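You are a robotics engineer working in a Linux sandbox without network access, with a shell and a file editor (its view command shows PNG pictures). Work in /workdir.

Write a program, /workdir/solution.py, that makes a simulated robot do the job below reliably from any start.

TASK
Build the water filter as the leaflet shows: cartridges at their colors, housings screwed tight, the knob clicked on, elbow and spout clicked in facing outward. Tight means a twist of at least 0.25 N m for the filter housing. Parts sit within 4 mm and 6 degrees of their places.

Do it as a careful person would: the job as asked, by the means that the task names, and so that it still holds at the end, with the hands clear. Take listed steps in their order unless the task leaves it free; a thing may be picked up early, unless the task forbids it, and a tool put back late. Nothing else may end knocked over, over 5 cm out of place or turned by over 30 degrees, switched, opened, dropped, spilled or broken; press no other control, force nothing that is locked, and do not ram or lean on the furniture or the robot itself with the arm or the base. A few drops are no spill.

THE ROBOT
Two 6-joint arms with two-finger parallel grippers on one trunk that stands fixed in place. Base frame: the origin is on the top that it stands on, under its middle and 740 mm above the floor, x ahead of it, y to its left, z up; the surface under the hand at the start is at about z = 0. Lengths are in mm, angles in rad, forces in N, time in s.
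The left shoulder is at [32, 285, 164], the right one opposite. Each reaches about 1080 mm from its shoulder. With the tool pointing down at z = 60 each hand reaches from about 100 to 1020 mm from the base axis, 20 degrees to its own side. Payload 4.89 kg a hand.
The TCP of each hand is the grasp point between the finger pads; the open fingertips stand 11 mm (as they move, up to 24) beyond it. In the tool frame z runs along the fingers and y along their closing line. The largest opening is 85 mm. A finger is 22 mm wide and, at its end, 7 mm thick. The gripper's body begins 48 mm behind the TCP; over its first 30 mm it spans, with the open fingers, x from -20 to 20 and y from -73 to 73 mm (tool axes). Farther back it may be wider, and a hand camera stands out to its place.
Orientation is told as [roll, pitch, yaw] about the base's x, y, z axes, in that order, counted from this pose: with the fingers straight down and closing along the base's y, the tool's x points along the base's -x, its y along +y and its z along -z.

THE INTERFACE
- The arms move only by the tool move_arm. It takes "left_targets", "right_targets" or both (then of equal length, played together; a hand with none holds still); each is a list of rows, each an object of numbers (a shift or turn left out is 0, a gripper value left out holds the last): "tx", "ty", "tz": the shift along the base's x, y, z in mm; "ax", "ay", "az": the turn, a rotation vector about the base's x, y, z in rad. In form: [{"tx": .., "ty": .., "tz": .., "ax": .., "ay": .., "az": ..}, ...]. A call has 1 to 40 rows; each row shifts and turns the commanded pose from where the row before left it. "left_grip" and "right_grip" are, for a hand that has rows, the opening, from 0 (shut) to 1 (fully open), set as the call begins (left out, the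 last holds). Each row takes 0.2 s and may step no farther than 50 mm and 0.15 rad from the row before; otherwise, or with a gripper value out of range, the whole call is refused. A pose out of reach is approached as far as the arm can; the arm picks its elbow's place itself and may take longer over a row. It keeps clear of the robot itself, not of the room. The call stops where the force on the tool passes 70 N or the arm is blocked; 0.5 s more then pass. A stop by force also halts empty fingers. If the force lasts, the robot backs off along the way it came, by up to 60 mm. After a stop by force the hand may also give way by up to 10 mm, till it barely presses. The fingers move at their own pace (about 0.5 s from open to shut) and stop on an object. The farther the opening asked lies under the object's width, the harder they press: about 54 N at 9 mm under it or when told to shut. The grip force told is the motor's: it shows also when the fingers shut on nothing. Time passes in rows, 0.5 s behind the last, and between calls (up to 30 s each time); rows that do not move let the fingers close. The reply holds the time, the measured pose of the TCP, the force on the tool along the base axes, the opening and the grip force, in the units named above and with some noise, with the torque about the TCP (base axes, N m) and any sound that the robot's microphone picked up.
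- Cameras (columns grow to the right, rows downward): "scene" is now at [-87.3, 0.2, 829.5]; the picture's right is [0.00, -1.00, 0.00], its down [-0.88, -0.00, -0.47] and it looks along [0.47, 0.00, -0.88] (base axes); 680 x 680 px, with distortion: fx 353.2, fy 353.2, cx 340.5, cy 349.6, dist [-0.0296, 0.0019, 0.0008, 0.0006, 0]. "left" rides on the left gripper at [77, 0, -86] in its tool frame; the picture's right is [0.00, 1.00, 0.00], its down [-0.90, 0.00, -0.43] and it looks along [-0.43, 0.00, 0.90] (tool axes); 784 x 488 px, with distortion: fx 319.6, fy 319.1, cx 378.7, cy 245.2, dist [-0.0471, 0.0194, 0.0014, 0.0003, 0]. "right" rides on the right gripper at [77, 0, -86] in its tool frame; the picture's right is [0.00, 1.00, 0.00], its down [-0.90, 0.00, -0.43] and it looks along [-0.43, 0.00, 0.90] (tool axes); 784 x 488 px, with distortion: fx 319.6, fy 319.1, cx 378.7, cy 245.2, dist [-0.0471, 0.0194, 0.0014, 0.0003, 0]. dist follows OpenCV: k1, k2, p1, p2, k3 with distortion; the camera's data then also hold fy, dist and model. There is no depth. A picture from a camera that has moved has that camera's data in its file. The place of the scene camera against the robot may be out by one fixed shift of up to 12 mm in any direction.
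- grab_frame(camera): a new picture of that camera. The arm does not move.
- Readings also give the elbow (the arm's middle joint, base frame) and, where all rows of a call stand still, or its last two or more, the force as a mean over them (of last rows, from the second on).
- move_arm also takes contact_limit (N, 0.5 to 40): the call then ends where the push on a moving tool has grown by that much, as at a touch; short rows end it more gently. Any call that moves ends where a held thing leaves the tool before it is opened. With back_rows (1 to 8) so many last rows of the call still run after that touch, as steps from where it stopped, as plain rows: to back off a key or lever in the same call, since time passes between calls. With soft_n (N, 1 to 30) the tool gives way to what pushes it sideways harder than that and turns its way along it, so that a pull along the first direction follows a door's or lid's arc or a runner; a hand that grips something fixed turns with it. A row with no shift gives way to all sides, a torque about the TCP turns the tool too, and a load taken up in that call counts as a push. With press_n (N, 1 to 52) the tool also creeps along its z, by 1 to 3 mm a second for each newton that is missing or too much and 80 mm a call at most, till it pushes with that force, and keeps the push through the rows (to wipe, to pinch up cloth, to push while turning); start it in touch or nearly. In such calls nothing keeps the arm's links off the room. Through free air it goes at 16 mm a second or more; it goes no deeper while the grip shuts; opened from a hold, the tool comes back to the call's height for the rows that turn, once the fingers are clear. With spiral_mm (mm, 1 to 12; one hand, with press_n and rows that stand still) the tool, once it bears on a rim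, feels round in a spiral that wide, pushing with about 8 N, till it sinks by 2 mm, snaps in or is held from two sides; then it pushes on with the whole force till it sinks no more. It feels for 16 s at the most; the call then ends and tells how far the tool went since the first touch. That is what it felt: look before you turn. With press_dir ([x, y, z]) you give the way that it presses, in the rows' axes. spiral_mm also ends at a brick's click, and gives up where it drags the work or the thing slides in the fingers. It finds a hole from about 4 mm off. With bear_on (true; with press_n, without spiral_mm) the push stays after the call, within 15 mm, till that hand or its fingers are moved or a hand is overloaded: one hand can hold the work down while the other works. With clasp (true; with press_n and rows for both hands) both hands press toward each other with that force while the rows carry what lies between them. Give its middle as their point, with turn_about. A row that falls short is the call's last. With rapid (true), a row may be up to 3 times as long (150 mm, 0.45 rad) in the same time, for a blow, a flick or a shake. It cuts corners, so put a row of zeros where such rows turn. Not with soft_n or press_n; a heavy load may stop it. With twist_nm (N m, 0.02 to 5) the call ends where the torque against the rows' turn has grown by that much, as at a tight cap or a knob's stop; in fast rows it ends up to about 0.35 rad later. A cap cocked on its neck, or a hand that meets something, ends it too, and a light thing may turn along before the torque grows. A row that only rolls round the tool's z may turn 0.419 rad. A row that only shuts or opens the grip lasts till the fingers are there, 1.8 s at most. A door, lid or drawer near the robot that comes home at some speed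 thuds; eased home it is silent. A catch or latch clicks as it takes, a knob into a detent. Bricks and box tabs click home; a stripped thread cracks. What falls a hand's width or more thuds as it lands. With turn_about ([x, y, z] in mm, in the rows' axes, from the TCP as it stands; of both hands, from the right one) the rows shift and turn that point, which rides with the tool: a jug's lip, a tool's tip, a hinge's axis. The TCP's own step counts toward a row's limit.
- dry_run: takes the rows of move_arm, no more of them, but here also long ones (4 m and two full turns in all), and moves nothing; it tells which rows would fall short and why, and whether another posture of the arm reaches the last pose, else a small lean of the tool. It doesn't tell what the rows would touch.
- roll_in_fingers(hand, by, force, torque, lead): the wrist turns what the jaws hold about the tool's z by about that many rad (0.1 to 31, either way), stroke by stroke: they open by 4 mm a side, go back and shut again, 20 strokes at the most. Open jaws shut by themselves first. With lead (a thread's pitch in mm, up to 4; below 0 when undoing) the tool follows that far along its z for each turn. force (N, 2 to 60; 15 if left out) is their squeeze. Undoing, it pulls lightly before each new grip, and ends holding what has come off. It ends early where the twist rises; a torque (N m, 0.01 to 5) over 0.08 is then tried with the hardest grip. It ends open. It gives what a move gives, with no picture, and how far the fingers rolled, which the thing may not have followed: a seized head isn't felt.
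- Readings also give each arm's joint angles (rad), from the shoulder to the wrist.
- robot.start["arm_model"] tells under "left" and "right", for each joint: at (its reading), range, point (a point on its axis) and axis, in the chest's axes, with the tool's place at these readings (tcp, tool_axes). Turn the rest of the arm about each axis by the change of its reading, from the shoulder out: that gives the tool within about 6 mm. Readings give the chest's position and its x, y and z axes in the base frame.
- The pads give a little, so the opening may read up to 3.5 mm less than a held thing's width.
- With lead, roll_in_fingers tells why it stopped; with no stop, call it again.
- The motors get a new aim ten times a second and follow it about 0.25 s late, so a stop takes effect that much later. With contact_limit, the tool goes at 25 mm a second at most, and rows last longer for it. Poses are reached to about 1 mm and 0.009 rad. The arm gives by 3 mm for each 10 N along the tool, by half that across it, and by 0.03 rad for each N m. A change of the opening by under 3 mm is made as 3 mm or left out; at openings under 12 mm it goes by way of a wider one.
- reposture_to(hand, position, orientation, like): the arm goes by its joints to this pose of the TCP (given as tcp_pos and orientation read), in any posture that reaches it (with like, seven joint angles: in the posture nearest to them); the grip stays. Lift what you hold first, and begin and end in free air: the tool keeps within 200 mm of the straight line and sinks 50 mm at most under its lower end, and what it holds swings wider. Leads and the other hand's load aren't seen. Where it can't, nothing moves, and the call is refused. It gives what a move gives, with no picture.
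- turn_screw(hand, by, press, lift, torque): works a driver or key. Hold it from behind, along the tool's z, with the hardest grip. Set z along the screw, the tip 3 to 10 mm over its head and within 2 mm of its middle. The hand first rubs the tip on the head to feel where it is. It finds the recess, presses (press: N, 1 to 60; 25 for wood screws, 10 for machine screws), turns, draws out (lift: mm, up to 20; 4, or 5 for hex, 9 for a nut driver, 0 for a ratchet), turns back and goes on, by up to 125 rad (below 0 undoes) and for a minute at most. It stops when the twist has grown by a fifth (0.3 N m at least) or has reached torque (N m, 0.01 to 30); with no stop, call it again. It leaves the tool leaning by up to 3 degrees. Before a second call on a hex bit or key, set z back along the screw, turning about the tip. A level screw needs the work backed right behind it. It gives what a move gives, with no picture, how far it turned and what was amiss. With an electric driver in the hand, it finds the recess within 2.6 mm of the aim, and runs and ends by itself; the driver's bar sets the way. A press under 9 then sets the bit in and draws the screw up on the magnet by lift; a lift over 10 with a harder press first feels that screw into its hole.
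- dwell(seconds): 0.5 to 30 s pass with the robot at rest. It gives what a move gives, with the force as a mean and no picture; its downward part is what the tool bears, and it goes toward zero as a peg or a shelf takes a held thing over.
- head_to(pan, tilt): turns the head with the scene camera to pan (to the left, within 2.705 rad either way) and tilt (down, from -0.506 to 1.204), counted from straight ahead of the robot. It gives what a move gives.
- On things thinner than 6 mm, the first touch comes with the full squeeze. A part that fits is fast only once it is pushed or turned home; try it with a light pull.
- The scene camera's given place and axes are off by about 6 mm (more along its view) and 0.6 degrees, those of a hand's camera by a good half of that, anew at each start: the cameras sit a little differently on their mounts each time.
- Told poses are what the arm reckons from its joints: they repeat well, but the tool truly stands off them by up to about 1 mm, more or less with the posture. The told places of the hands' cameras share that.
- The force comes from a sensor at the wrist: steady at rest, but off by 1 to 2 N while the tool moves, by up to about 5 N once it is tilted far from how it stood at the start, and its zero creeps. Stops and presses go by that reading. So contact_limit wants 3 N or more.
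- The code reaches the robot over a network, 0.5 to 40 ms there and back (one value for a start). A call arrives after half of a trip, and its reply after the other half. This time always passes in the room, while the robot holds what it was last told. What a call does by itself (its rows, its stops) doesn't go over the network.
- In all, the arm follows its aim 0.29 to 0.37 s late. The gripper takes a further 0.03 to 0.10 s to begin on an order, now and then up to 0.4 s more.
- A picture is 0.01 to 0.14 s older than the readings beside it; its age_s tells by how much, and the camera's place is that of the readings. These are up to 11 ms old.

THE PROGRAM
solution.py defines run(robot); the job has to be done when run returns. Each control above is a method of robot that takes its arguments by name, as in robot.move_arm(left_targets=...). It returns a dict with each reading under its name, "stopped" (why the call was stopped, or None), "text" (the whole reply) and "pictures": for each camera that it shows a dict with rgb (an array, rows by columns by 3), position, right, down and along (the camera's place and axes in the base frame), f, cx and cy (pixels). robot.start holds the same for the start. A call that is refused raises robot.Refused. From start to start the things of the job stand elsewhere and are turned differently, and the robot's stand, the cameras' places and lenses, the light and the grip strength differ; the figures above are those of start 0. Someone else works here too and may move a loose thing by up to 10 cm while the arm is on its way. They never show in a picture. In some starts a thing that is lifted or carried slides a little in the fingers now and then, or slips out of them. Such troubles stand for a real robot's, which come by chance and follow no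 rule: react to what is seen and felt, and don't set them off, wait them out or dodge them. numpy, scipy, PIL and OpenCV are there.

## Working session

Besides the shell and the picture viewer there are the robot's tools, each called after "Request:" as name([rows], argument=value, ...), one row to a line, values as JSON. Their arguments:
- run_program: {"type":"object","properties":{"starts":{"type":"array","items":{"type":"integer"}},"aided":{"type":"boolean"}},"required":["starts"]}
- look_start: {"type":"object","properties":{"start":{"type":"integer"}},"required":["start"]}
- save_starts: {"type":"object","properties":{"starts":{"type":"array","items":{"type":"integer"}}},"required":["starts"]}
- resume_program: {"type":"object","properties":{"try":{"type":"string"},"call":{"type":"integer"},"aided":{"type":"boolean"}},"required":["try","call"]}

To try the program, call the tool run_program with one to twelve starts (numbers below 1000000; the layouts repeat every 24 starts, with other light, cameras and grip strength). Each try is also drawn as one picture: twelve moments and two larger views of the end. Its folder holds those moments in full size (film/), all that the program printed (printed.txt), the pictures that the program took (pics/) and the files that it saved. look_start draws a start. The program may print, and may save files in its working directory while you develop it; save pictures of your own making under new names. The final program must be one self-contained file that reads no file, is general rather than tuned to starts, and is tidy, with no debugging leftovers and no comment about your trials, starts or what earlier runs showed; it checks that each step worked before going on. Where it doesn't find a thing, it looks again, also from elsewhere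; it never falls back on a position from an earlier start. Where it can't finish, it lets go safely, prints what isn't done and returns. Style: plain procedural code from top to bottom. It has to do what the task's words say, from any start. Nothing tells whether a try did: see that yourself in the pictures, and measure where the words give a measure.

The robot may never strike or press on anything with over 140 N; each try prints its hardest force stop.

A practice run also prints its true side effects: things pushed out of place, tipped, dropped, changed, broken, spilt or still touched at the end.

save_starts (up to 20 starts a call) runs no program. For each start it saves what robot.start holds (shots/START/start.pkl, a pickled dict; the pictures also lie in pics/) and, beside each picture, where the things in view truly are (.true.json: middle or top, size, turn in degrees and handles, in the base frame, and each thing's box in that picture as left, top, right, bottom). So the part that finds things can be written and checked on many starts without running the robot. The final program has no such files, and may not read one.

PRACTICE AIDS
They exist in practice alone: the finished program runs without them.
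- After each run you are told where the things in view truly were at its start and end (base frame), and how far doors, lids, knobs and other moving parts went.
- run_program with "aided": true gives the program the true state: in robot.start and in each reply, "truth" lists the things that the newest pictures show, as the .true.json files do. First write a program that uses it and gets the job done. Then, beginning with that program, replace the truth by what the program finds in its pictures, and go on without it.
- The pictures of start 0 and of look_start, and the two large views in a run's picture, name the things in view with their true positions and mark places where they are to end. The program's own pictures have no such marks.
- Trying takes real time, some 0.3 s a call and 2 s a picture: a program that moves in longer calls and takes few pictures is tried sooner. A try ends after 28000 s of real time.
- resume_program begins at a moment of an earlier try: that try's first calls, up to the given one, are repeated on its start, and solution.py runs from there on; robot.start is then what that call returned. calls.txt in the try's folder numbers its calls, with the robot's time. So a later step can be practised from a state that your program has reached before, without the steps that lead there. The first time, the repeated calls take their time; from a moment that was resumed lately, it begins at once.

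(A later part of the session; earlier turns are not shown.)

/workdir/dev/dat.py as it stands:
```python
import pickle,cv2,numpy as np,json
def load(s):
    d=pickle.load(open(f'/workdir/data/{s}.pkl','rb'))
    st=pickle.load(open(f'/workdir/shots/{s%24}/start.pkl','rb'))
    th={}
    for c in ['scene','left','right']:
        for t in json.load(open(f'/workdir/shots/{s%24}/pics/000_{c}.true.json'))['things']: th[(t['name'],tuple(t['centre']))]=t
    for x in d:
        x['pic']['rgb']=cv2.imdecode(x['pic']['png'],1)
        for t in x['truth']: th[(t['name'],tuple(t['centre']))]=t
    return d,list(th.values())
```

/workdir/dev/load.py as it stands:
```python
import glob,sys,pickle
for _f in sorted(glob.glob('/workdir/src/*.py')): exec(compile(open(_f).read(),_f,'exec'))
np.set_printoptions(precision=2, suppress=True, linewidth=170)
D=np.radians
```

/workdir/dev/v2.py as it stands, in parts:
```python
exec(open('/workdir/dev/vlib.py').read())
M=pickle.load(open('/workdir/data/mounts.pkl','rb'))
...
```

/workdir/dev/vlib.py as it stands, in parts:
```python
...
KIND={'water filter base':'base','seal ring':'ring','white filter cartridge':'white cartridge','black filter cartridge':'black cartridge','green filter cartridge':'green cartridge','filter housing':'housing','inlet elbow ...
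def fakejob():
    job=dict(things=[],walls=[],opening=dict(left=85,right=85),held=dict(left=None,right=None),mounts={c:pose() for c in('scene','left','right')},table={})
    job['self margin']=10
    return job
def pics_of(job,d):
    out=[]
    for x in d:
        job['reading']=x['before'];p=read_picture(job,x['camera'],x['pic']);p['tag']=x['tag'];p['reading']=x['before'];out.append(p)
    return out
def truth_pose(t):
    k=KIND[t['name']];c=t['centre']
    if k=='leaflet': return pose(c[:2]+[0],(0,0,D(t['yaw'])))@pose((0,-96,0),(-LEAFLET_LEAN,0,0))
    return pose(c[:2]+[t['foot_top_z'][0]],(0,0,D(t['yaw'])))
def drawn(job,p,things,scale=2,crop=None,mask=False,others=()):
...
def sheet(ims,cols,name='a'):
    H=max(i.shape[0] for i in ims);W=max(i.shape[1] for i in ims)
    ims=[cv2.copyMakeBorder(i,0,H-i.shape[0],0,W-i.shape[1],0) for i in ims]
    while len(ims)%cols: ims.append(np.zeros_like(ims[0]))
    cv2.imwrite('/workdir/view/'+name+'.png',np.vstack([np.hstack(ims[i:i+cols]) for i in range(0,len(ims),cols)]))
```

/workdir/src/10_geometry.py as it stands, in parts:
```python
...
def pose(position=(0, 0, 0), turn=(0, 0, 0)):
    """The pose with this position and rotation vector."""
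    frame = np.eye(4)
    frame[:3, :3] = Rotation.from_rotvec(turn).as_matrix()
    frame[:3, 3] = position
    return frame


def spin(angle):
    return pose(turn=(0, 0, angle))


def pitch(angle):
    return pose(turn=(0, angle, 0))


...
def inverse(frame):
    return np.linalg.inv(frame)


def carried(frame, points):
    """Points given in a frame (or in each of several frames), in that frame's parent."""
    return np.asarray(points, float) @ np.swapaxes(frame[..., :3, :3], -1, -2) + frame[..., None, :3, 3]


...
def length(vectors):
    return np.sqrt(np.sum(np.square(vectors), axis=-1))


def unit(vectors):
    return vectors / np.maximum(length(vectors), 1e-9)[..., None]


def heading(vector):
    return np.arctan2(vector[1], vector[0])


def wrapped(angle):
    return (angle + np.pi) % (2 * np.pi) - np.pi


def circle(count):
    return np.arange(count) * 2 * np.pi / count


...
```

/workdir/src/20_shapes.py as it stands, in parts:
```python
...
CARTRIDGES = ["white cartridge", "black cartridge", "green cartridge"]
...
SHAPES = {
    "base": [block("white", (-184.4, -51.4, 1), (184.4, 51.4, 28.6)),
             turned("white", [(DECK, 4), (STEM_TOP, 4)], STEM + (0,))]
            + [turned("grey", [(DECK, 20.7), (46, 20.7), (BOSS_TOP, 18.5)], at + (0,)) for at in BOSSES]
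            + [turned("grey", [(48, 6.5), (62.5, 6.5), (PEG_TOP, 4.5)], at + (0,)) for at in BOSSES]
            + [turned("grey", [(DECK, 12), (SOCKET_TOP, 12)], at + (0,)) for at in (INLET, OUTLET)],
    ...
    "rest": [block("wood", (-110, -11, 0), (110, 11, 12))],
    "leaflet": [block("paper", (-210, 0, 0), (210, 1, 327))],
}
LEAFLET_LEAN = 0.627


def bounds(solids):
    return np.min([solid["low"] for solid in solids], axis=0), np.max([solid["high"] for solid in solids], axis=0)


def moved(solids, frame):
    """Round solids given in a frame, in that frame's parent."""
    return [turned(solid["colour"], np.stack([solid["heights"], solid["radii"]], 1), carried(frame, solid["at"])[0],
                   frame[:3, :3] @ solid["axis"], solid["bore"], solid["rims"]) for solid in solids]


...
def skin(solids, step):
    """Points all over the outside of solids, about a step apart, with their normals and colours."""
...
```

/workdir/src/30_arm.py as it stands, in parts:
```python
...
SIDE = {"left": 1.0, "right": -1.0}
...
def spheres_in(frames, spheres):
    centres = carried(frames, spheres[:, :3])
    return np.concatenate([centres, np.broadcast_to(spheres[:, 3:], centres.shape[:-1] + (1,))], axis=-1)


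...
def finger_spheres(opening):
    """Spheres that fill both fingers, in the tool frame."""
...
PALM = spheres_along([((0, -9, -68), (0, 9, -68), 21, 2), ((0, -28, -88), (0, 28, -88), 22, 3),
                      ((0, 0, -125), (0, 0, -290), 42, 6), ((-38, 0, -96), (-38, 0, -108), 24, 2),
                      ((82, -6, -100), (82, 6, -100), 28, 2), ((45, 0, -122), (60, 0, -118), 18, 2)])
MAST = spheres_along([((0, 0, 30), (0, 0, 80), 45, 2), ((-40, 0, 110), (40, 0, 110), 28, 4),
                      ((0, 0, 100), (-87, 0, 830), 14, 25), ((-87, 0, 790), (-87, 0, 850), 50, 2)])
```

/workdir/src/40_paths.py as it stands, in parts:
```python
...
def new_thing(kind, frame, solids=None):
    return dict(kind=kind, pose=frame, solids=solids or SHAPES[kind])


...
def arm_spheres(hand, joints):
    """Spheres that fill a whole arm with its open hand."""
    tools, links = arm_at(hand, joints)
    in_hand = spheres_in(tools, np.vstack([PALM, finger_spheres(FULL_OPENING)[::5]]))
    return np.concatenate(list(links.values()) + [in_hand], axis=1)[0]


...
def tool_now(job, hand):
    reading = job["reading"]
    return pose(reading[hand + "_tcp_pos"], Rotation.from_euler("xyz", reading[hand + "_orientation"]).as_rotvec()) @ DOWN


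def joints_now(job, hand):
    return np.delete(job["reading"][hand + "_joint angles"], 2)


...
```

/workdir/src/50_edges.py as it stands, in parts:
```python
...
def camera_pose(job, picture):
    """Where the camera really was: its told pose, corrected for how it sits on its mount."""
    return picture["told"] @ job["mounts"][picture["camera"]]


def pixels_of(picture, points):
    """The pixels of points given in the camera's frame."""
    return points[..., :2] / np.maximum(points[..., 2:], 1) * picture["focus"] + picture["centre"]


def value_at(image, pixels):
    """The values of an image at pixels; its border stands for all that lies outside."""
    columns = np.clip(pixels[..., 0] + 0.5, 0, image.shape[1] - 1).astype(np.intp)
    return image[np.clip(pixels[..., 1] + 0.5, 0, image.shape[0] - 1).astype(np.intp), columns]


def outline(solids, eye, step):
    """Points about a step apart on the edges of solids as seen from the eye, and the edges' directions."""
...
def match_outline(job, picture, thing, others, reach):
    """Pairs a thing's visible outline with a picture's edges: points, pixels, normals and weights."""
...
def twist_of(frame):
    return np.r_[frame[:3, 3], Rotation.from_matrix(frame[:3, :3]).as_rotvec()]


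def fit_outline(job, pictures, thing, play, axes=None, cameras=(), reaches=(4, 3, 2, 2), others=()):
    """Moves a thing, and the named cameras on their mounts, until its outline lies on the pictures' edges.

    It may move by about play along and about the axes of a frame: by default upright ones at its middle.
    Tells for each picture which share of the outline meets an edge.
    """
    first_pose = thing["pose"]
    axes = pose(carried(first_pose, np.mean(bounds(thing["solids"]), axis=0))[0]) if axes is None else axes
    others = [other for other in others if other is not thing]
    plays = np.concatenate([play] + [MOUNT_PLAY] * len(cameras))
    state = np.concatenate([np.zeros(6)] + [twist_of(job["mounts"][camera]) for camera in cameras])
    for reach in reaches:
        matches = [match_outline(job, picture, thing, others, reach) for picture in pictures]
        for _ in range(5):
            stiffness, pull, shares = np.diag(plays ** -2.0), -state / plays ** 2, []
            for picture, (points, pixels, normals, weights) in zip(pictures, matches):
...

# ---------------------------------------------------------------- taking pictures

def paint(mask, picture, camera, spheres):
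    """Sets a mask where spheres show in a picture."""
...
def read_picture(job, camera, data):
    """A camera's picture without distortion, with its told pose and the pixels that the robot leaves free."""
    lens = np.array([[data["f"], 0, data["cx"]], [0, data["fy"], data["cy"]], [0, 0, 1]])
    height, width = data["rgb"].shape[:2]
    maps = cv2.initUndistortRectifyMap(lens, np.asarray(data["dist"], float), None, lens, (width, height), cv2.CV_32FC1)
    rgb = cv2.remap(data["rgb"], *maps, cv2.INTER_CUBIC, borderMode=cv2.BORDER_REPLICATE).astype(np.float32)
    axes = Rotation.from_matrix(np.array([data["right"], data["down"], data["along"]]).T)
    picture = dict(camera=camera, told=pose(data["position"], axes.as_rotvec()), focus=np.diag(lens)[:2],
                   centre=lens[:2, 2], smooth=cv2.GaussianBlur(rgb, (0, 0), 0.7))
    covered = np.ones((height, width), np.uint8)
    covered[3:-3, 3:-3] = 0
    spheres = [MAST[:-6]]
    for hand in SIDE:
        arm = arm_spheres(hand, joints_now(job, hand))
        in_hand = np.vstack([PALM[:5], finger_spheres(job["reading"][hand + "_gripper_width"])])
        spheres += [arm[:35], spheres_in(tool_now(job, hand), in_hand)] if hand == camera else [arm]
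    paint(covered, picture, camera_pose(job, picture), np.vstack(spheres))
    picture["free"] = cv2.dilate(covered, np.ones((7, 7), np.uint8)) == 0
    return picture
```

View /workdir/view/a.png

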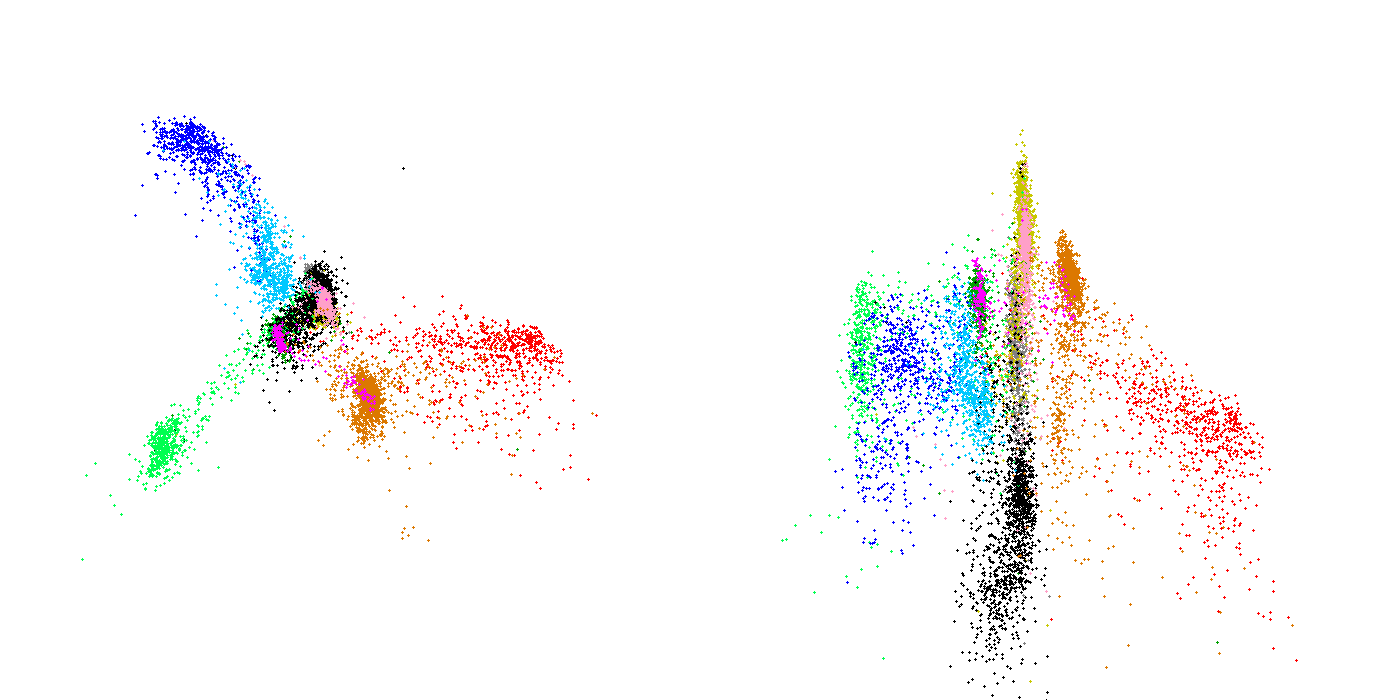

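```bash
cd /workdir && python3 - <<'EOF'
p='/workdir/src/50_edges.py'
s=open(p).read()
s=s[:s.index("\n\n# ---------------------------------------------------------------- taking pictures")]
open(p,'w').write(s)
p='/workdir/src/10_geometry.py'
s=open(p).read()
s=s.replace('''    """The pose with this position and rotation vector."""
    frame = np.eye(4)
    frame[:3, :3] = Rotation.from_rotvec(turn).as_matrix()
    frame[:3, 3] = position
    return frame


def spin(angle):
    return pose(turn=(0, 0, angle))


def pitch(angle):
    return pose(turn=(0, angle, 0))
''','''    """The pose with this position and rotation vector, or the poses for rows of them."""
    position, turn = np.broadcast_arrays(position, turn)
    frame = np.tile(np.eye(4), position.shape[:-1] + (1, 1))
    frame[..., :3, :3] = Rotation.from_rotvec(np.array(turn, float)).as_matrix()
    frame[..., :3, 3] = position
    return frame


def spin(angle):
    return pose(turn=np.multiply.outer(angle, (0, 0, 1)))


def pitch(angle):
    return pose(turn=np.multiply.outer(angle, (0, 1, 0)))
''')
open(p,'w').write(s)
p='/workdir/src/20_shapes.py'
s=open(p).read()
s=s.replace('''LEAFLET_LEAN = 0.627
''','''

def lying(height, slope=0.0, roll=0.0):
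    """The pose of a part on its side, its top toward +x and lower than its foot by the slope."""
    return pose((0, 0, height)) @ pitch(np.pi / 2 + slope) @ spin(roll)


def on_its_top(height):
    return pose((0, 0, height), (np.pi, 0, 0))


# The ways in which each thing can rest, up to its place and heading on the table.
RESTING = {
    "leaflet": [pose(turn=(-0.627, 0, 0))],
    "base": [pose()],
    "holder": [pose()],
    "rest": [pose()],
    "housing": [lying(27.9, 0.011), pose(), on_its_top(113.5)],
    "white cartridge": [pose(), lying(18.6)],
    "black cartridge": [pose(), lying(18.6)],
    "green cartridge": [pose(), lying(18.6)],
    "ring": [pose((0, 0, 12)), pose()],
    "spout": [lying(14.7, 0.084, 1.57), lying(14.7, 0.084, -1.57), pose((0, 0, 8))],
    "elbow": [lying(11, 0, 1.36), lying(11, 0, -1.36), on_its_top(45)],
    "knob": [pose(), lying(13), on_its_top(21.5)],
}
''')
s=s.replace('''def moved(solids, frame):''','''def middle_of(solids):
    return np.mean(bounds(solids), axis=0)


def moved(solids, frame):''')
open(p,'w').write(s)
p='/workdir/src/50_edges.py'
s=open(p).read()
s=s.replace('np.mean(bounds(thing["solids"]), axis=0)','middle_of(thing["solids"])')
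open(p,'w').write(s)
EOF
cat > src/55_search.py <<'EOF'


# ---------------------------------------------------------------- pictures and their colours

# Colours as log(red / green), log(blue / green) and log(green), counted from the table's: middles and spreads.
TABLE_SPREAD = np.array([0.04, 0.06, 0.4])
COLOURS = {"white": ((0.17, 0.10, 0.35), (0.05, 0.06, 0.25)), "grey": ((0.14, 0.16, -0.35), (0.05, 0.06, 0.22)),
           "black": ((0.13, 0.10, -1.2), (0.07, 0.09, 0.3)), "metal": ((0.2, 0.05, 0.0), (0.06, 0.08, 0.6)),
           "paper": ((0.17, 0.10, 0.0), (0.06, 0.08, 0.6)), "blue": ((-0.32, 0.57, -0.4), (0.12, 0.12, 0.5)),
           "clear": ((-0.03, 0.19, -0.38), (0.06, 0.06, 0.4)), "green": ((-0.43, -0.35, -0.3), (0.11, 0.11, 0.5)),
           "wood": ((0.35, -0.24, -0.1), (0.07, 0.09, 0.5)), "red": ((0.85, -0.08, -0.6), (0.2, 0.12, 0.5))}


def read_picture(job, camera, data):
    """A camera's picture without distortion, with its told pose and the robot as it stood."""
    lens = np.array([[data["f"], 0, data["cx"]], [0, data["fy"], data["cy"]], [0, 0, 1]])
    size = data["rgb"].shape[1::-1]
    maps = cv2.initUndistortRectifyMap(lens, np.asarray(data["dist"], float), None, lens, size, cv2.CV_32FC1)
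    rgb = cv2.remap(data["rgb"], *maps, cv2.INTER_CUBIC, borderMode=cv2.BORDER_REPLICATE).astype(np.float32)
    axes = Rotation.from_matrix(np.array([data["right"], data["down"], data["along"]]).T)
    spheres = [MAST[:-6]]
    for hand in SIDE:
        arm = arm_spheres(hand, joints_now(job, hand))
        in_hand = np.vstack([PALM[:5], finger_spheres(job["reading"][hand + "_gripper_width"])])
        spheres += [arm[:35], spheres_in(tool_now(job, hand), in_hand)] if hand == camera else [arm]
    picture = dict(camera=camera, told=pose(data["position"], axes.as_rotvec()), focus=np.diag(lens)[:2],
                   centre=lens[:2, 2], smooth=cv2.GaussianBlur(rgb, (0, 0), 0.7), robot=np.vstack(spheres))
    mask_robot(job, picture)
    rate_colours(job, picture)
    return picture


def covered_by(picture, outlines, margin):
    """The pixels inside outlines, each the hull of points given in the camera's frame."""
    covered = np.zeros(picture["smooth"].shape[:2], np.uint8)
    for points in outlines:
        points = points[points[:, 2] > 20]
        if len(points) > 2:
            cv2.fillConvexPoly(covered, cv2.convexHull(pixels_of(picture, points).round().astype(np.int32)), 1)
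    return cv2.dilate(covered, np.ones((2 * margin + 1,) * 2, np.uint8)) > 0


def mask_robot(job, picture):
    """Marks the pixels that the robot leaves free."""
    centres = carried(inverse(camera_pose(job, picture)), picture["robot"][:, :3])
    first = unit(np.cross(centres, (0, 1, 0)))
    angles = circle(12)[:, None]
    around = np.cos(angles) * first[:, None] + np.sin(angles) * np.cross(unit(centres), first)[:, None]
    free = ~covered_by(picture, centres[:, None] + 1.04 * picture["robot"][:, 3, None, None] * around, 3)
    picture["free"] = np.pad(free[3:-3, 3:-3], 3)


def table_grid(low, high, step):
    return np.stack(np.meshgrid(np.arange(low[0], high[0], step), np.arange(low[1], high[1], step), 0.0), -1)[:, :, 0]


def pixels_at(job, picture, points):
    return pixels_of(picture, carried(inverse(camera_pose(job, picture)), points))


def rate_colours(job, picture):
    """Rates each pixel for each colour, from -100 (it is the table) to 100 (it has that colour)."""
    logs = np.log(picture["smooth"] + 6)
    logs = np.dstack([logs[..., 0] - logs[..., 1], logs[..., 2] - logs[..., 1], logs[..., 1]])
    tint = job["tints"].get(picture["camera"])
    if tint is None:
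        pixels = pixels_at(job, picture, table_grid((100, -480), (520, 480), 8).reshape(-1, 3))
        tints = value_at(logs, pixels[value_at(picture["free"], pixels)])[:, :2]
        tint = np.median(tints[tints.sum(axis=1) < np.percentile(tints.sum(axis=1), 55)], axis=0)
    for _ in range(3):
        is_table = picture["free"] & (length(logs[..., :2] - tint) < 0.06)
        tint = (logs[is_table][:, :2].sum(axis=0) + 5000 * tint) / (is_table.sum() + 5000)
    job["tints"].setdefault(picture["camera"], tint)
    usual = (logs[is_table][:, 2].sum() + 4.6) / (is_table.sum() + 1)
    weight, light = (cv2.blur(cv2.blur(np.float32(image), (75, 75)), (75, 75)) for image in (is_table, is_table * logs[..., 2]))
    logs -= np.dstack([np.broadcast_to(tint, weight.shape + (2,)), (light + 0.01 * usual) / (weight + 0.01)])

    def likeness(middle, deviation):
        return np.exp(-0.5 * np.sum(np.square((logs - np.float32(middle)) / np.float32(deviation)), axis=2))

    table, anything = likeness(0, TABLE_SPREAD), 0.03
    likenesses = (likeness(*colour) for colour in COLOURS.values())
    picture["rates"] = np.dstack([(100 * (like - table - anything / 2) / (like + table + anything)).astype(np.int8)
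                                  for like in likenesses])
    picture["table"] = table > 0.1


def find_table(job, picture):
    """The corners of the table top, low and high, from its colour in the scene camera's picture."""
    grid = table_grid((100, -1000), (1000, 1000), 5)
    pixels = pixels_at(job, picture, grid)
    green = value_at(picture["table"] & picture["free"], pixels)
    across = grid[green.mean(axis=1) > 0.3, 0, 1]
    along = grid[0, green.mean(axis=0) > 0.2, 0]
    if len(across) < 100 or len(along) < 60:
        raise RuntimeError("the table is not seen")
    return np.array([0, across.min()]), np.array([along.max(), across.max()])


# ---------------------------------------------------------------- finding things by their colours

def open_pixels(job, picture, known):
    """The free pixels that look down on the table and show none of the known things."""
    camera = inverse(camera_pose(job, picture))
    outlines = []
    for thing in known:
        for solid in thing["solids"]:
            outlines.append(carried(camera @ thing["pose"], outline([solid], np.array([1e3, 2e3, 3e3]), 15)[0]))
    table = carried(camera, table_grid(job["table"][0], job["table"][1] + 1, 20).reshape(-1, 3))
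    return picture["free"] & covered_by(picture, [table], 0) & ~covered_by(picture, outlines, 1)


def probes_of(solids):
    """Some hundred points on a thing's skin, with their normals and the numbers of their colours."""
    step = np.sqrt(len(skin(solids, 8)[0]) * 64 / (400 if len(solids) > 8 else 150))
    points, normals, colours = skin(solids, step)
    return points, normals * step ** 2, np.array([list(COLOURS).index(colour) for colour in colours])


def support(job, views, probes, poses):
    """For each pose: the area that shows the thing's colours less that which does not, and the area seen.

    Each view is a picture with a mask of the pixels that count.
    """
    points, normals, colours = probes
    gain, seen = np.zeros((2, len(poses)))
    for picture, mask in views:
        frames = np.float32(inverse(camera_pose(job, picture)) @ poses)
        shown = carried(frames, points).astype(np.float32)
        facing = -np.sum(normals.astype(np.float32) @ np.swapaxes(frames[:, :3, :3], 1, 2) * unit(shown), axis=2)
        pixels = pixels_of(picture, shown)
        weights = np.maximum(facing, 0) * value_at(mask, pixels) * np.minimum(300 / np.maximum(shown[..., 2], 1), 2)
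        gain += np.sum(weights * value_at(picture["rates"], pixels, colours), axis=1) / 100
        seen += weights.sum(axis=1)
    return gain, seen


def best_pose(job, views, thing, poses, play, axes=None, count=400):
    """Breeds the best supported pose from the given ones, by ever smaller changes of about play."""
    probes, random = probes_of(thing["solids"]), np.random.default_rng(1)
    for share in 1, 0.7, 0.5, 0.3, 0.2, 0.1:
        poses = poses[np.argsort(-support(job, views, probes, poses)[0])[:int(2 + 20 * share)]]
        parents = random.choice(poses, count)
        twists = random.normal(size=(count, 6)) * play * share
        pivots = pose(carried(parents, middle_of(thing["solids"]))[:, 0]) if axes is None else axes
        poses = np.concatenate([poses, pivots @ pose(twists[:, :3], twists[:, 3:]) @ inverse(pivots) @ parents])
    return poses[np.argmax(support(job, views, probes, poses)[0])]


def likely_poses(job, views, kind, low, high):
    """Poses in which some point of a thing lies on a spot of its colour, between two corners on the table."""
    random, count = np.random.default_rng(2), 50000
    points, _, colours = probes_of(SHAPES[kind])
    ways, anchors = random.choice(RESTING[kind], count), random.integers(len(points), size=count)
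    ways[:, :2, 3] -= np.einsum("nij,nj->ni", ways[:, :2], np.insert(points[anchors], 3, 1, axis=1))
    spots = np.insert(random.uniform(low, high, (count, 2)), 2, 0, axis=1)
    tops = spots + np.einsum("nij,nj->ni", ways[:, :3], np.insert(points[anchors], 3, 1, axis=1))
    gain = np.zeros(count)
    for picture, mask in views:
        pixels = pixels_at(job, picture, tops)
        gain += value_at(mask, pixels) * value_at(picture["rates"], pixels, colours[anchors])
    best = np.argsort(-gain * random.uniform(0.5, 1, count))[:200]
    return np.concatenate([pose(spots[best]) @ spin(angle + random.uniform(0, 0.4, 200)) @ ways[best] for angle in circle(16)])


def search(job, pictures, kind, known):
    """The best place on the table for a thing of this kind, beside the known ones, and how well it shows there."""
    views = [(picture, open_pixels(job, picture, known)) for picture in pictures]
    thing = new_thing(kind, pose())
    size = length(np.subtract(*bounds(thing["solids"])))
    play = np.array([0.08 * size, 0.08 * size, 0, 0, 0, 0.15])
    thing["pose"] = best_pose(job, views, thing, likely_poses(job, views, kind, *job["table"]), play)
    gain, seen = support(job, views, probes_of(thing["solids"]), thing["pose"][None])
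    return thing, gain[0] / (seen[0] + 1)
EOF
python3 - <<'EOF'
p='/workdir/src/50_edges.py'
s=open(p).read()
s=s.replace('''def value_at(image, pixels):''','''def value_at(image, pixels, layers=...):''').replace("astype(np.intp), columns]","astype(np.intp), columns, layers]")
open(p,'w').write(s)
p='/workdir/dev/vlib.py'
s=open(p).read()
s=s.replace("table={})","tints={})").replace("(-LEAFLET_LEAN,0,0)","(-.627,0,0)")
open(p,'w').write(s)
EOF
cat > dev/v4.py <<'EOF'
exec(open('/workdir/dev/vlib.py').read())
M=pickle.load(open('/workdir/data/mounts.pkl','rb'))
ORDER=['leaflet','base','holder','rest']+['housing']*3+CARTRIDGES+['ring']*3+['spout','elbow','knob']
def one(s):
    d,th=load(s);job=fakejob();job['mounts']=M[s][0];t0=time.time();P=pics_of(job,d);t1=time.time()
    job['table']=find_table(job,P[0]);out=[];known=[]
    for k in ORDER:
        t,q=search(job,P,k,known);known.append(t)
        c=carried(t['pose'],middle_of(t['solids']))[0]
        e,tr=min(((length(c[:2]-x['centre'][:2]),x) for x in th if KIND[x['name']]==k),key=lambda a:a[0])
        out.append('%s %.0f %.2f%s'%(k[:4],e,q,'' if (abs(t['pose'][2,2])>.5)==(tr['tilt']<45) and t['pose'][2,2]>-.5 else ' STATE'))
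    return s,'%d %s %.1f %.1f | '%(s,np.r_[job['table']][1:],t1-t0,time.time()-t1)+', '.join(out),known
if __name__=='__main__':
    import multiprocessing as mp
    R={}
    with mp.Pool(2) as pool:
        for s,txt,known in pool.imap(one,list(map(int,sys.argv[1:])) or range(24)): print(txt,flush=True);R[s]=known
    if not sys.argv[1:]: pickle.dump(R,open('/workdir/data/coarse.pkl','wb'))
EOF
OMP_NUM_THREADS=1 python3 dev/v4.py
```

```text
0 [-610.  735.  590.] 2.3 17.6 | leaf 12 0.92, base 1 0.87, hold 3 0.91, rest 5 0.61, hous 1 0.56, hous 2 0.70, hous 3 0.53, whit 4 0.85, blac 5 0.71, gree 3 0.67, ring 1 0.92, ring 1 0.92, ring 2 0.90, spou 3 0.59, elbo 0 0.71, knob 0 0.69
1 [-660.  745.  545.] 2.3 18.1 | leaf 22 0.91, base 1 0.87, hold 3 0.92, rest 7 0.60, hous 1 0.66, hous 5 0.55, hous 1 0.69, whit 2 0.85, blac 3 0.63, gree 5 0.67, ring 2 0.88, ring 1 0.91, ring 0 0.92, spou 228 0.60, elbo 2 0.73, knob 1 0.65
2 [-515.  740.  690.] 2.3 17.9 | leaf 18 0.91, base 0 0.88, hold 3 0.90, rest 7 0.47, hous 2 0.68, hous 3 0.68, hous 0 0.70, whit 4 0.84, blac 4 0.69, gree 5 0.67, ring 1 0.87, ring 1 0.92, ring 1 0.86, spou 702 0.72 STATE, elbo 1 0.77, knob 0 0.60
3 [-610.  740.  595.] 2.2 17.3 | leaf 10 0.91, base 1 0.88, hold 4 0.91, rest 8 0.62, hous 1 0.64, hous 1 0.58, hous 2 0.75, whit 3 0.79, blac 3 0.72, gree 5 0.70, ring 1 0.89, ring 2 0.92, ring 1 0.93, spou 548 0.87, elbo 1 0.81, knob 0 0.63 STATE
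4 [-610.  740.  595.] 2.2 18.2 | leaf 11 0.93, base 1 0.88, hold 3 0.92, rest 7 0.58, hous 3 0.67, hous 1 0.56, hous 4 0.62, whit 4 0.71, blac 4 0.68, gree 5 0.72, ring 1 0.92, ring 1 0.92, ring 1 0.92, spou 6 0.44, elbo 1 0.73, knob 1 0.62 STATE
5 [-510.  740.  695.] 2.3 18.6 | leaf 23 0.91, base 1 0.86, hold 4 0.90, rest 3 0.48, hous 1 0.68, hous 4 0.65, hous 5 0.52, whit 4 0.84, blac 5 0.63, gree 4 0.75, ring 1 0.88, ring 3 0.91, ring 4 0.90, spou 171 0.91, elbo 1 0.74, knob 2 0.55
6 [-710.  740.  500.] 2.2 18.9 | leaf 18 0.91, base 1 0.86, hold 3 0.91, rest 7 0.66, hous 3 0.56, hous 3 0.64, hous 1 0.60, whit 5 0.76, blac 5 0.77, gree 7 0.62, ring 2 0.86, ring 3 0.85, ring 2 0.92, spou 650 0.77 STATE, elbo 0 0.72, knob 2 0.63
7 [-715.  740.  495.] 2.3 18.4 | leaf 13 0.92, base 1 0.88, hold 1 0.91, rest 7 0.62, hous 1 0.70, hous 1 0.65, hous 1 0.79, whit 4 0.68, blac 5 0.74, gree 6 0.72, ring 2 0.92, ring 3 0.92, ring 2 0.90, spou 7 0.49, elbo 2 0.68, knob 2 0.65
8 [-615.  735.  585.] 2.3 18.1 | leaf 18 0.93, base 5 0.88, hold 3 0.92, rest 6 0.48, hous 3 0.70, hous 0 0.67, hous 1 0.56, whit 5 0.81, blac 3 0.71, gree 2 0.70, ring 1 0.88, ring 1 0.91, ring 1 0.89, spou 557 0.84, elbo 0 0.71, knob 1 0.65
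9 [-610.  735.  595.] 2.3 18.1 | leaf 11 0.92, base 1 0.88, hold 4 0.89, rest 3 0.59, hous 2 0.68, hous 1 0.69, hous 2 0.65, whit 6 0.76, blac 3 0.73, gree 13 0.64, ring 2 0.92, ring 3 0.84, ring 2 0.86, spou 1 0.55, elbo 2 0.62, knob 2 0.61
10 [-515.  740.  690.] 2.2 17.7 | leaf 11 0.92, base 19 0.76, hold 4 0.89, rest 3 0.59, hous 1 0.68, hous 1 0.64, hous 2 0.65, whit 4 0.82, blac 3 0.63, gree 3 0.72, ring 2 0.88, ring 0 0.92, ring 1 0.93, spou 2 0.63, elbo 0 0.72, knob 1 0.70
11 [-515.  740.  695.] 2.2 17.6 | leaf 12 0.91, base 3 0.89, hold 3 0.91, rest 4 0.62, hous 1 0.68, hous 1 0.62, hous 1 0.67, whit 4 0.86, blac 2 0.67, gree 5 0.67, ring 1 0.91, ring 2 0.92, ring 2 0.93, spou 3 0.53, elbo 1 0.77, knob 1 0.65
12 [-510.  735.  695.] 2.2 17.7 | leaf 13 0.91, base 1 0.85, hold 1 0.87, rest 6 0.55, hous 4 0.60, hous 1 0.73, hous 2 0.61, whit 5 0.82, blac 6 0.68, gree 4 0.77, ring 3 0.90, ring 5 0.87, ring 4 0.89, spou 3 0.44, elbo 3 0.75, knob 4 0.61
13 [-715.  735.  490.] 2.3 17.4 | leaf 17 0.91, base 8 0.79, hold 1 0.82, rest 5 0.62, hous 1 0.64, hous 3 0.77, hous 3 0.58, whit 3 0.78, blac 6 0.73, gree 3 0.65, ring 2 0.91, ring 1 0.90, ring 2 0.89, spou 537 0.87, elbo 1 0.75, knob 0 0.65
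14 [-560.  740.  645.] 2.2 18.8 | leaf 20 0.91, base 1 0.88, hold 2 0.90, rest 2 0.62, hous 2 0.66, hous 1 0.62, hous 1 0.67, whit 4 0.76, blac 4 0.65, gree 7 0.71, ring 1 0.90, ring 2 0.90, ring 3 0.78, spou 2 0.56, elbo 2 0.73, knob 1 0.69
15 [-655.  745.  545.] 2.2 18.5 | leaf 13 0.93, base 1 0.89, hold 4 0.90, rest 3 0.51, hous 0 0.70, hous 4 0.56, hous 3 0.74, whit 5 0.81, blac 2 0.62, gree 5 0.69, ring 0 0.83, ring 1 0.81, ring 2 0.82, spou 4 0.52, elbo 0 0.76, knob 1 0.69
16 [-685.  740.  535.] 2.4 18.3 | leaf 11 0.92, base 2 0.89, hold 4 0.89, rest 5 0.56, hous 3 0.49, hous 2 0.63, hous 0 0.58, whit 2 0.73, blac 2 0.60, gree 4 0.66, ring 2 0.87, ring 3 0.84, ring 2 0.80, spou 6 0.44, elbo 1 0.76, knob 1 0.61
17 [-610.  735.  590.] 2.4 18.3 | leaf 11 0.91, base 0 0.89, hold 4 0.92, rest 7 0.61, hous 4 0.67, hous 2 0.64, hous 2 0.65, whit 4 0.68, blac 3 0.71, gree 5 0.69, ring 1 0.89, ring 2 0.84, ring 2 0.88, spou 644 0.91, elbo 1 0.68, knob 3 0.54
18 [-615.  740.  590.] 2.1 18.1 | leaf 12 0.91, base 2 0.87, hold 2 0.82, rest 6 0.59, hous 1 0.72, hous 2 0.71, hous 1 0.62, whit 4 0.80, blac 3 0.76, gree 3 0.67, ring 2 0.92, ring 2 0.90, ring 2 0.91, spou 576 0.90 STATE, elbo 2 0.80, knob 1 0.76
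19 [-510.  740.  695.] 2.2 18.6 | leaf 12 0.92, base 1 0.87, hold 5 0.90, rest 5 0.43, hous 1 0.71, hous 2 0.72, hous 1 0.55, whit 4 0.80, blac 4 0.77, gree 5 0.72, ring 2 0.89, ring 2 0.88, ring 4 0.89, spou 334 0.94, elbo 1 0.81, knob 2 0.66
20 [-515.  740.  700.] 2.3 18.1 | leaf 20 0.92, base 6 0.88, hold 1 0.90, rest 11 0.61, hous 2 0.66, hous 5 0.74, hous 3 0.72, whit 4 0.82, blac 4 0.70, gree 4 0.66, ring 1 0.88, ring 2 0.91, ring 2 0.91, spou 6 0.49, elbo 1 0.74, knob 1 0.63
21 [-710.  735.  490.] 2.3 17.9 | leaf 12 0.93, base 1 0.87, hold 1 0.87, rest 9 0.61, hous 1 0.65, hous 2 0.60, hous 2 0.63, whit 4 0.80, blac 3 0.59, gree 8 0.73, ring 2 0.92, ring 3 0.92, ring 4 0.91, spou 6 0.67, elbo 2 0.70, knob 2 0.64 STATE
22 [-610.  735.  590.] 2.4 18.7 | leaf 13 0.92, base 2 0.88, hold 5 0.91, rest 5 0.44, hous 2 0.66, hous 3 0.63, hous 2 0.59, whit 5 0.84, blac 4 0.24, gree 5 0.70, ring 3 0.92, ring 2 0.90, ring 2 0.89, spou 5 0.53, elbo 3 0.65, knob 3 0.63
23 [-515.  740.  695.] 2.4 18.6 | leaf 9 0.91, base 5 0.87, hold 4 0.90, rest 7 0.59, hous 0 0.71, hous 3 0.62, hous 2 0.68, whit 4 0.79, blac 4 0.72, gree 5 0.69, ring 1 0.92, ring 1 0.90, ring 0 0.89, spou 6 0.47, elbo 1 0.73, knob 1 0.61 STATE
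```

```bash
cd /workdir && cat > dev/v5.py <<'EOF'
exec(open('/workdir/dev/vlib.py').read())
M=pickle.load(open('/workdir/data/mounts.pkl','rb'));C=pickle.load(open('/workdir/data/coarse.pkl','rb'))
ims=[]
for s in (0,7):
    d,th=load(s);job=fakejob();job['mounts']=M[s][0];P=pics_of(job,d)
    t=new_thing('leaflet',truth_pose([x for x in th if 'leaflet' in x['name']][0]));T=t['pose']
    print(twist_of(inverse(T)@C[s][0]['pose']))
    ims+=[drawn(job,P[0],[t],3,(750,480))]
    p=max(P[1:],key=lambda p:len(match_outline(job,p,t,[],2)[0]));ims+=[drawn(job,p,[t],1)]
sheet(ims,2)
EOF
python3 dev/v5.py
```

```text
[ 1.56 -9.99 -7.24  0.   -0.01  0.01]
[-5.05 -8.56 -6.2   0.   -0.02  0.02]
```

View /workdir/view/a.png

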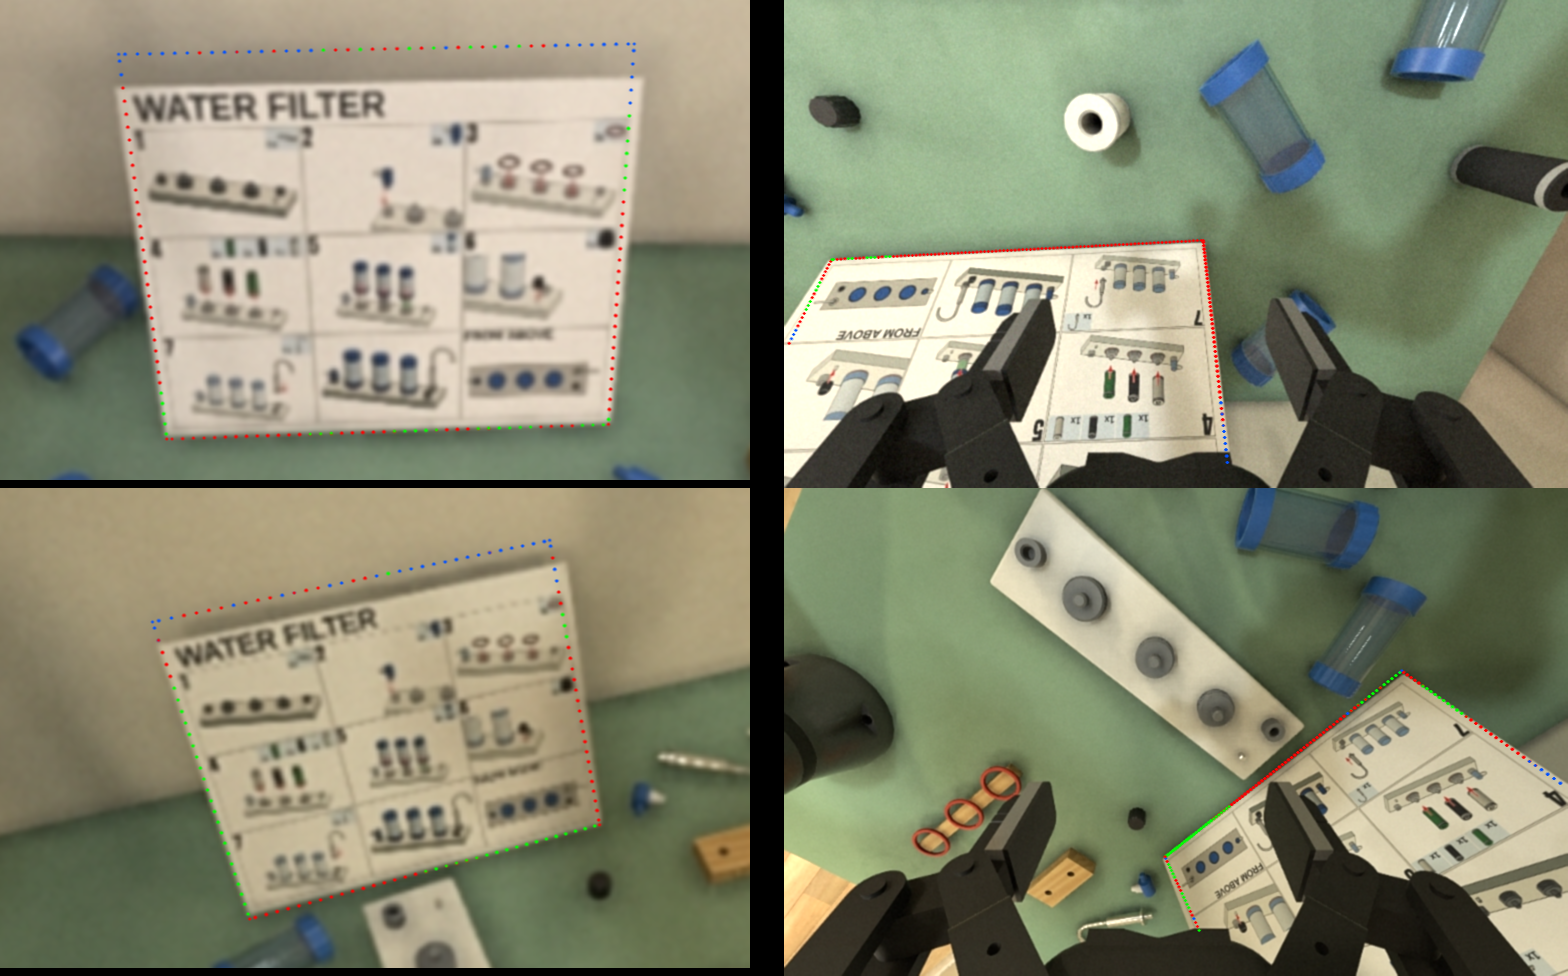

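```bash
cd /workdir && sed -i 's/block("paper", (-210, 0, 0), (210, 1, 327))/block("paper", (-210, 0, 0), (210, 1, 297))/; s/pose(turn=(-0.627, 0, 0))/pose(turn=(-0.48, 0, 0))/' src/20_shapes.py && sed -i 's/(-.627,0,0)/(-.48,0,0)/' dev/vlib.py && cat > dev/v5.py <<'EOF'
exec(open('/workdir/dev/vlib.py').read())
M=pickle.load(open('/workdir/data/mounts.pkl','rb'));C=pickle.load(open('/workdir/data/coarse.pkl','rb'))
FREE=np.array([10,10,5,.1,.1,.2])
def one(s):
    d,th=load(s);job=fakejob();job['mounts']=M[s][0];P=pics_of(job,d);K=C[s];out=[]
    K[0]=new_thing('leaflet',truth_pose([x for x in th if 'leaflet' in x['name']][0]))
    for t in K:
        t['solids']=SHAPES[t['kind']]
        if t['kind']=='base': continue
        c=carried(t['pose'],middle_of(t['solids']))[0]
        e,tr=min(((length(c[:2]-x['centre'][:2]),x) for x in th if KIND[x['name']]==t['kind']),key=lambda a:a[0])
        if e>40 and t['kind']!='leaflet': continue
        sh=fit_outline(job,P,t,FREE,reaches=(6,4,3,2,2),others=K)
        T=t['pose'];c=carried(T,middle_of(t['solids']))[0]
        p=max(P[1:],key=lambda p:len(match_outline(job,p,t,K,2)[0]))
        out.append((s,t['kind'],T,c-tr['centre'],tr,np.sort(sh)[-4:],drawn(job,p,[t],2,(260,260),others=K)))
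    return out
if __name__=='__main__':
    import multiprocessing as mp
    with mp.Pool(2) as pool: R=sum(pool.map(one,[0,4,7,9,11,12,14,15,16,20,22,23]),[])
    pickle.dump(R,open('/workdir/data/free.pkl','wb'))
EOF
OMP_NUM_THREADS=1 python3 dev/v5.py; cat > dev/v6.py <<'EOF'
exec(open('/workdir/dev/vlib.py').read())
R=pickle.load(open('/workdir/data/free.pkl','rb'))
ims=[]
for k in RESTING:
    r=[x for x in R if x[1]==k and (k!='housing' or x[4]['tilt'])]
    if not r: continue
    Z=np.array([[x[2][2,3],np.arcsin(x[2][2,2]) if x[4]['tilt'] else np.arccos(x[2][2,2]),np.arcsin(x[2][2,0]),*x[3],x[5].mean()] for x in r])
    print(k,len(r),'z,slope,xdroop,d,share med',np.round(np.median(Z,0),3).tolist(),'sd',Z.std(0))
    if k in('housing','elbow','spout'): print('   ',[(round(np.degrees(wrapped(heading(x[2][:3,2])-D(x[4]['yaw'])))),round(np.degrees(wrapped(heading(x[2][:3,0])-D(x[4]['yaw']))))) for x in r][:14])
    if k not in('leaflet','black cartridge'): ims+=[x[6] for x in r[1:5 if k in('housing','elbow','spout') else 3]]
sheet(ims,6)
EOF
python3 dev/v6.py
```

```text
leaflet 12 z,slope,xdroop,d,share med [4.705, 0.524, -0.0, -21.894, -0.978, -0.148, 0.942] sd [0.41 0.01 0.   0.77 2.28 0.42 0.01]
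holder 12 z,slope,xdroop,d,share med [-0.573, 0.015, 0.001, 0.032, 0.192, -0.574, 0.713] sd [0.92 0.03 0.02 1.06 0.6  0.91 0.09]
rest 12 z,slope,xdroop,d,share med [-1.529, 0.032, 0.006, -0.91, -0.893, -1.53, 0.689] sd [1.65 0.06 0.01 1.34 1.7  1.65 0.07]
housing 31 z,slope,xdroop,d,share med [27.766, -0.009, -1.525, 0.075, -0.428, -0.652, 0.392] sd [2.07 0.02 0.03 1.83 1.11 1.21 0.11]
    [(0, 99), (-179, 2), (-180, -121), (-179, 153), (0, 105), (179, 161), (-179, -95), (0, -120), (0, -92), (-1, -120), (0, 173), (0, -101), (179, -86), (1, 176)]
white cartridge 12 z,slope,xdroop,d,share med [0.572, 0.023, 0.008, 0.431, 0.057, 1.059, 0.72] sd [1.51 0.01 0.02 1.17 0.54 1.5  0.05]
black cartridge 12 z,slope,xdroop,d,share med [-0.138, 0.047, 0.03, 0.622, 1.144, 0.294, 0.558] sd [2.86 0.03 0.03 1.75 3.04 2.84 0.13]
green cartridge 12 z,slope,xdroop,d,share med [1.168, 0.058, 0.009, 0.664, 1.084, 1.51, 0.539] sd [2.34 0.03 0.06 1.56 2.28 2.32 0.09]
ring 36 z,slope,xdroop,d,share med [11.386, 0.045, -0.008, -0.556, -0.245, -1.122, 0.653] sd [0.84 0.03 0.04 1.23 1.07 0.85 0.1 ]
spout 12 z,slope,xdroop,d,share med [14.319, -0.085, 0.072, 0.017, -0.634, -0.79, 0.419] sd [1.28 0.01 0.05 1.44 0.92 1.11 0.05]
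    [(-90, -1), (-90, 0), (-89, 1), (-91, -2), (-90, 0), (-90, -1), (-89, 0), (-90, 0), (-90, 0), (-90, 0), (-90, 0), (-89, 1)]
elbow 12 z,slope,xdroop,d,share med [9.991, 0.003, -0.189, -0.023, 0.067, -0.557, 0.572] sd [0.86 0.01 0.03 1.48 0.89 0.72 0.09]
    [(-90, -180), (-90, -180), (-90, -180), (-88, -178), (-90, -180), (-91, 179), (-91, 179), (-90, 180), (-91, 179), (-91, 179), (88, 178), (-90, 180)]
knob 12 z,slope,xdroop,d,share med [-0.175, 0.03, -0.009, -0.393, 0.069, -0.652, 0.674] sd [7.69 1.12 0.04 1.33 0.76 0.58 0.03]
```

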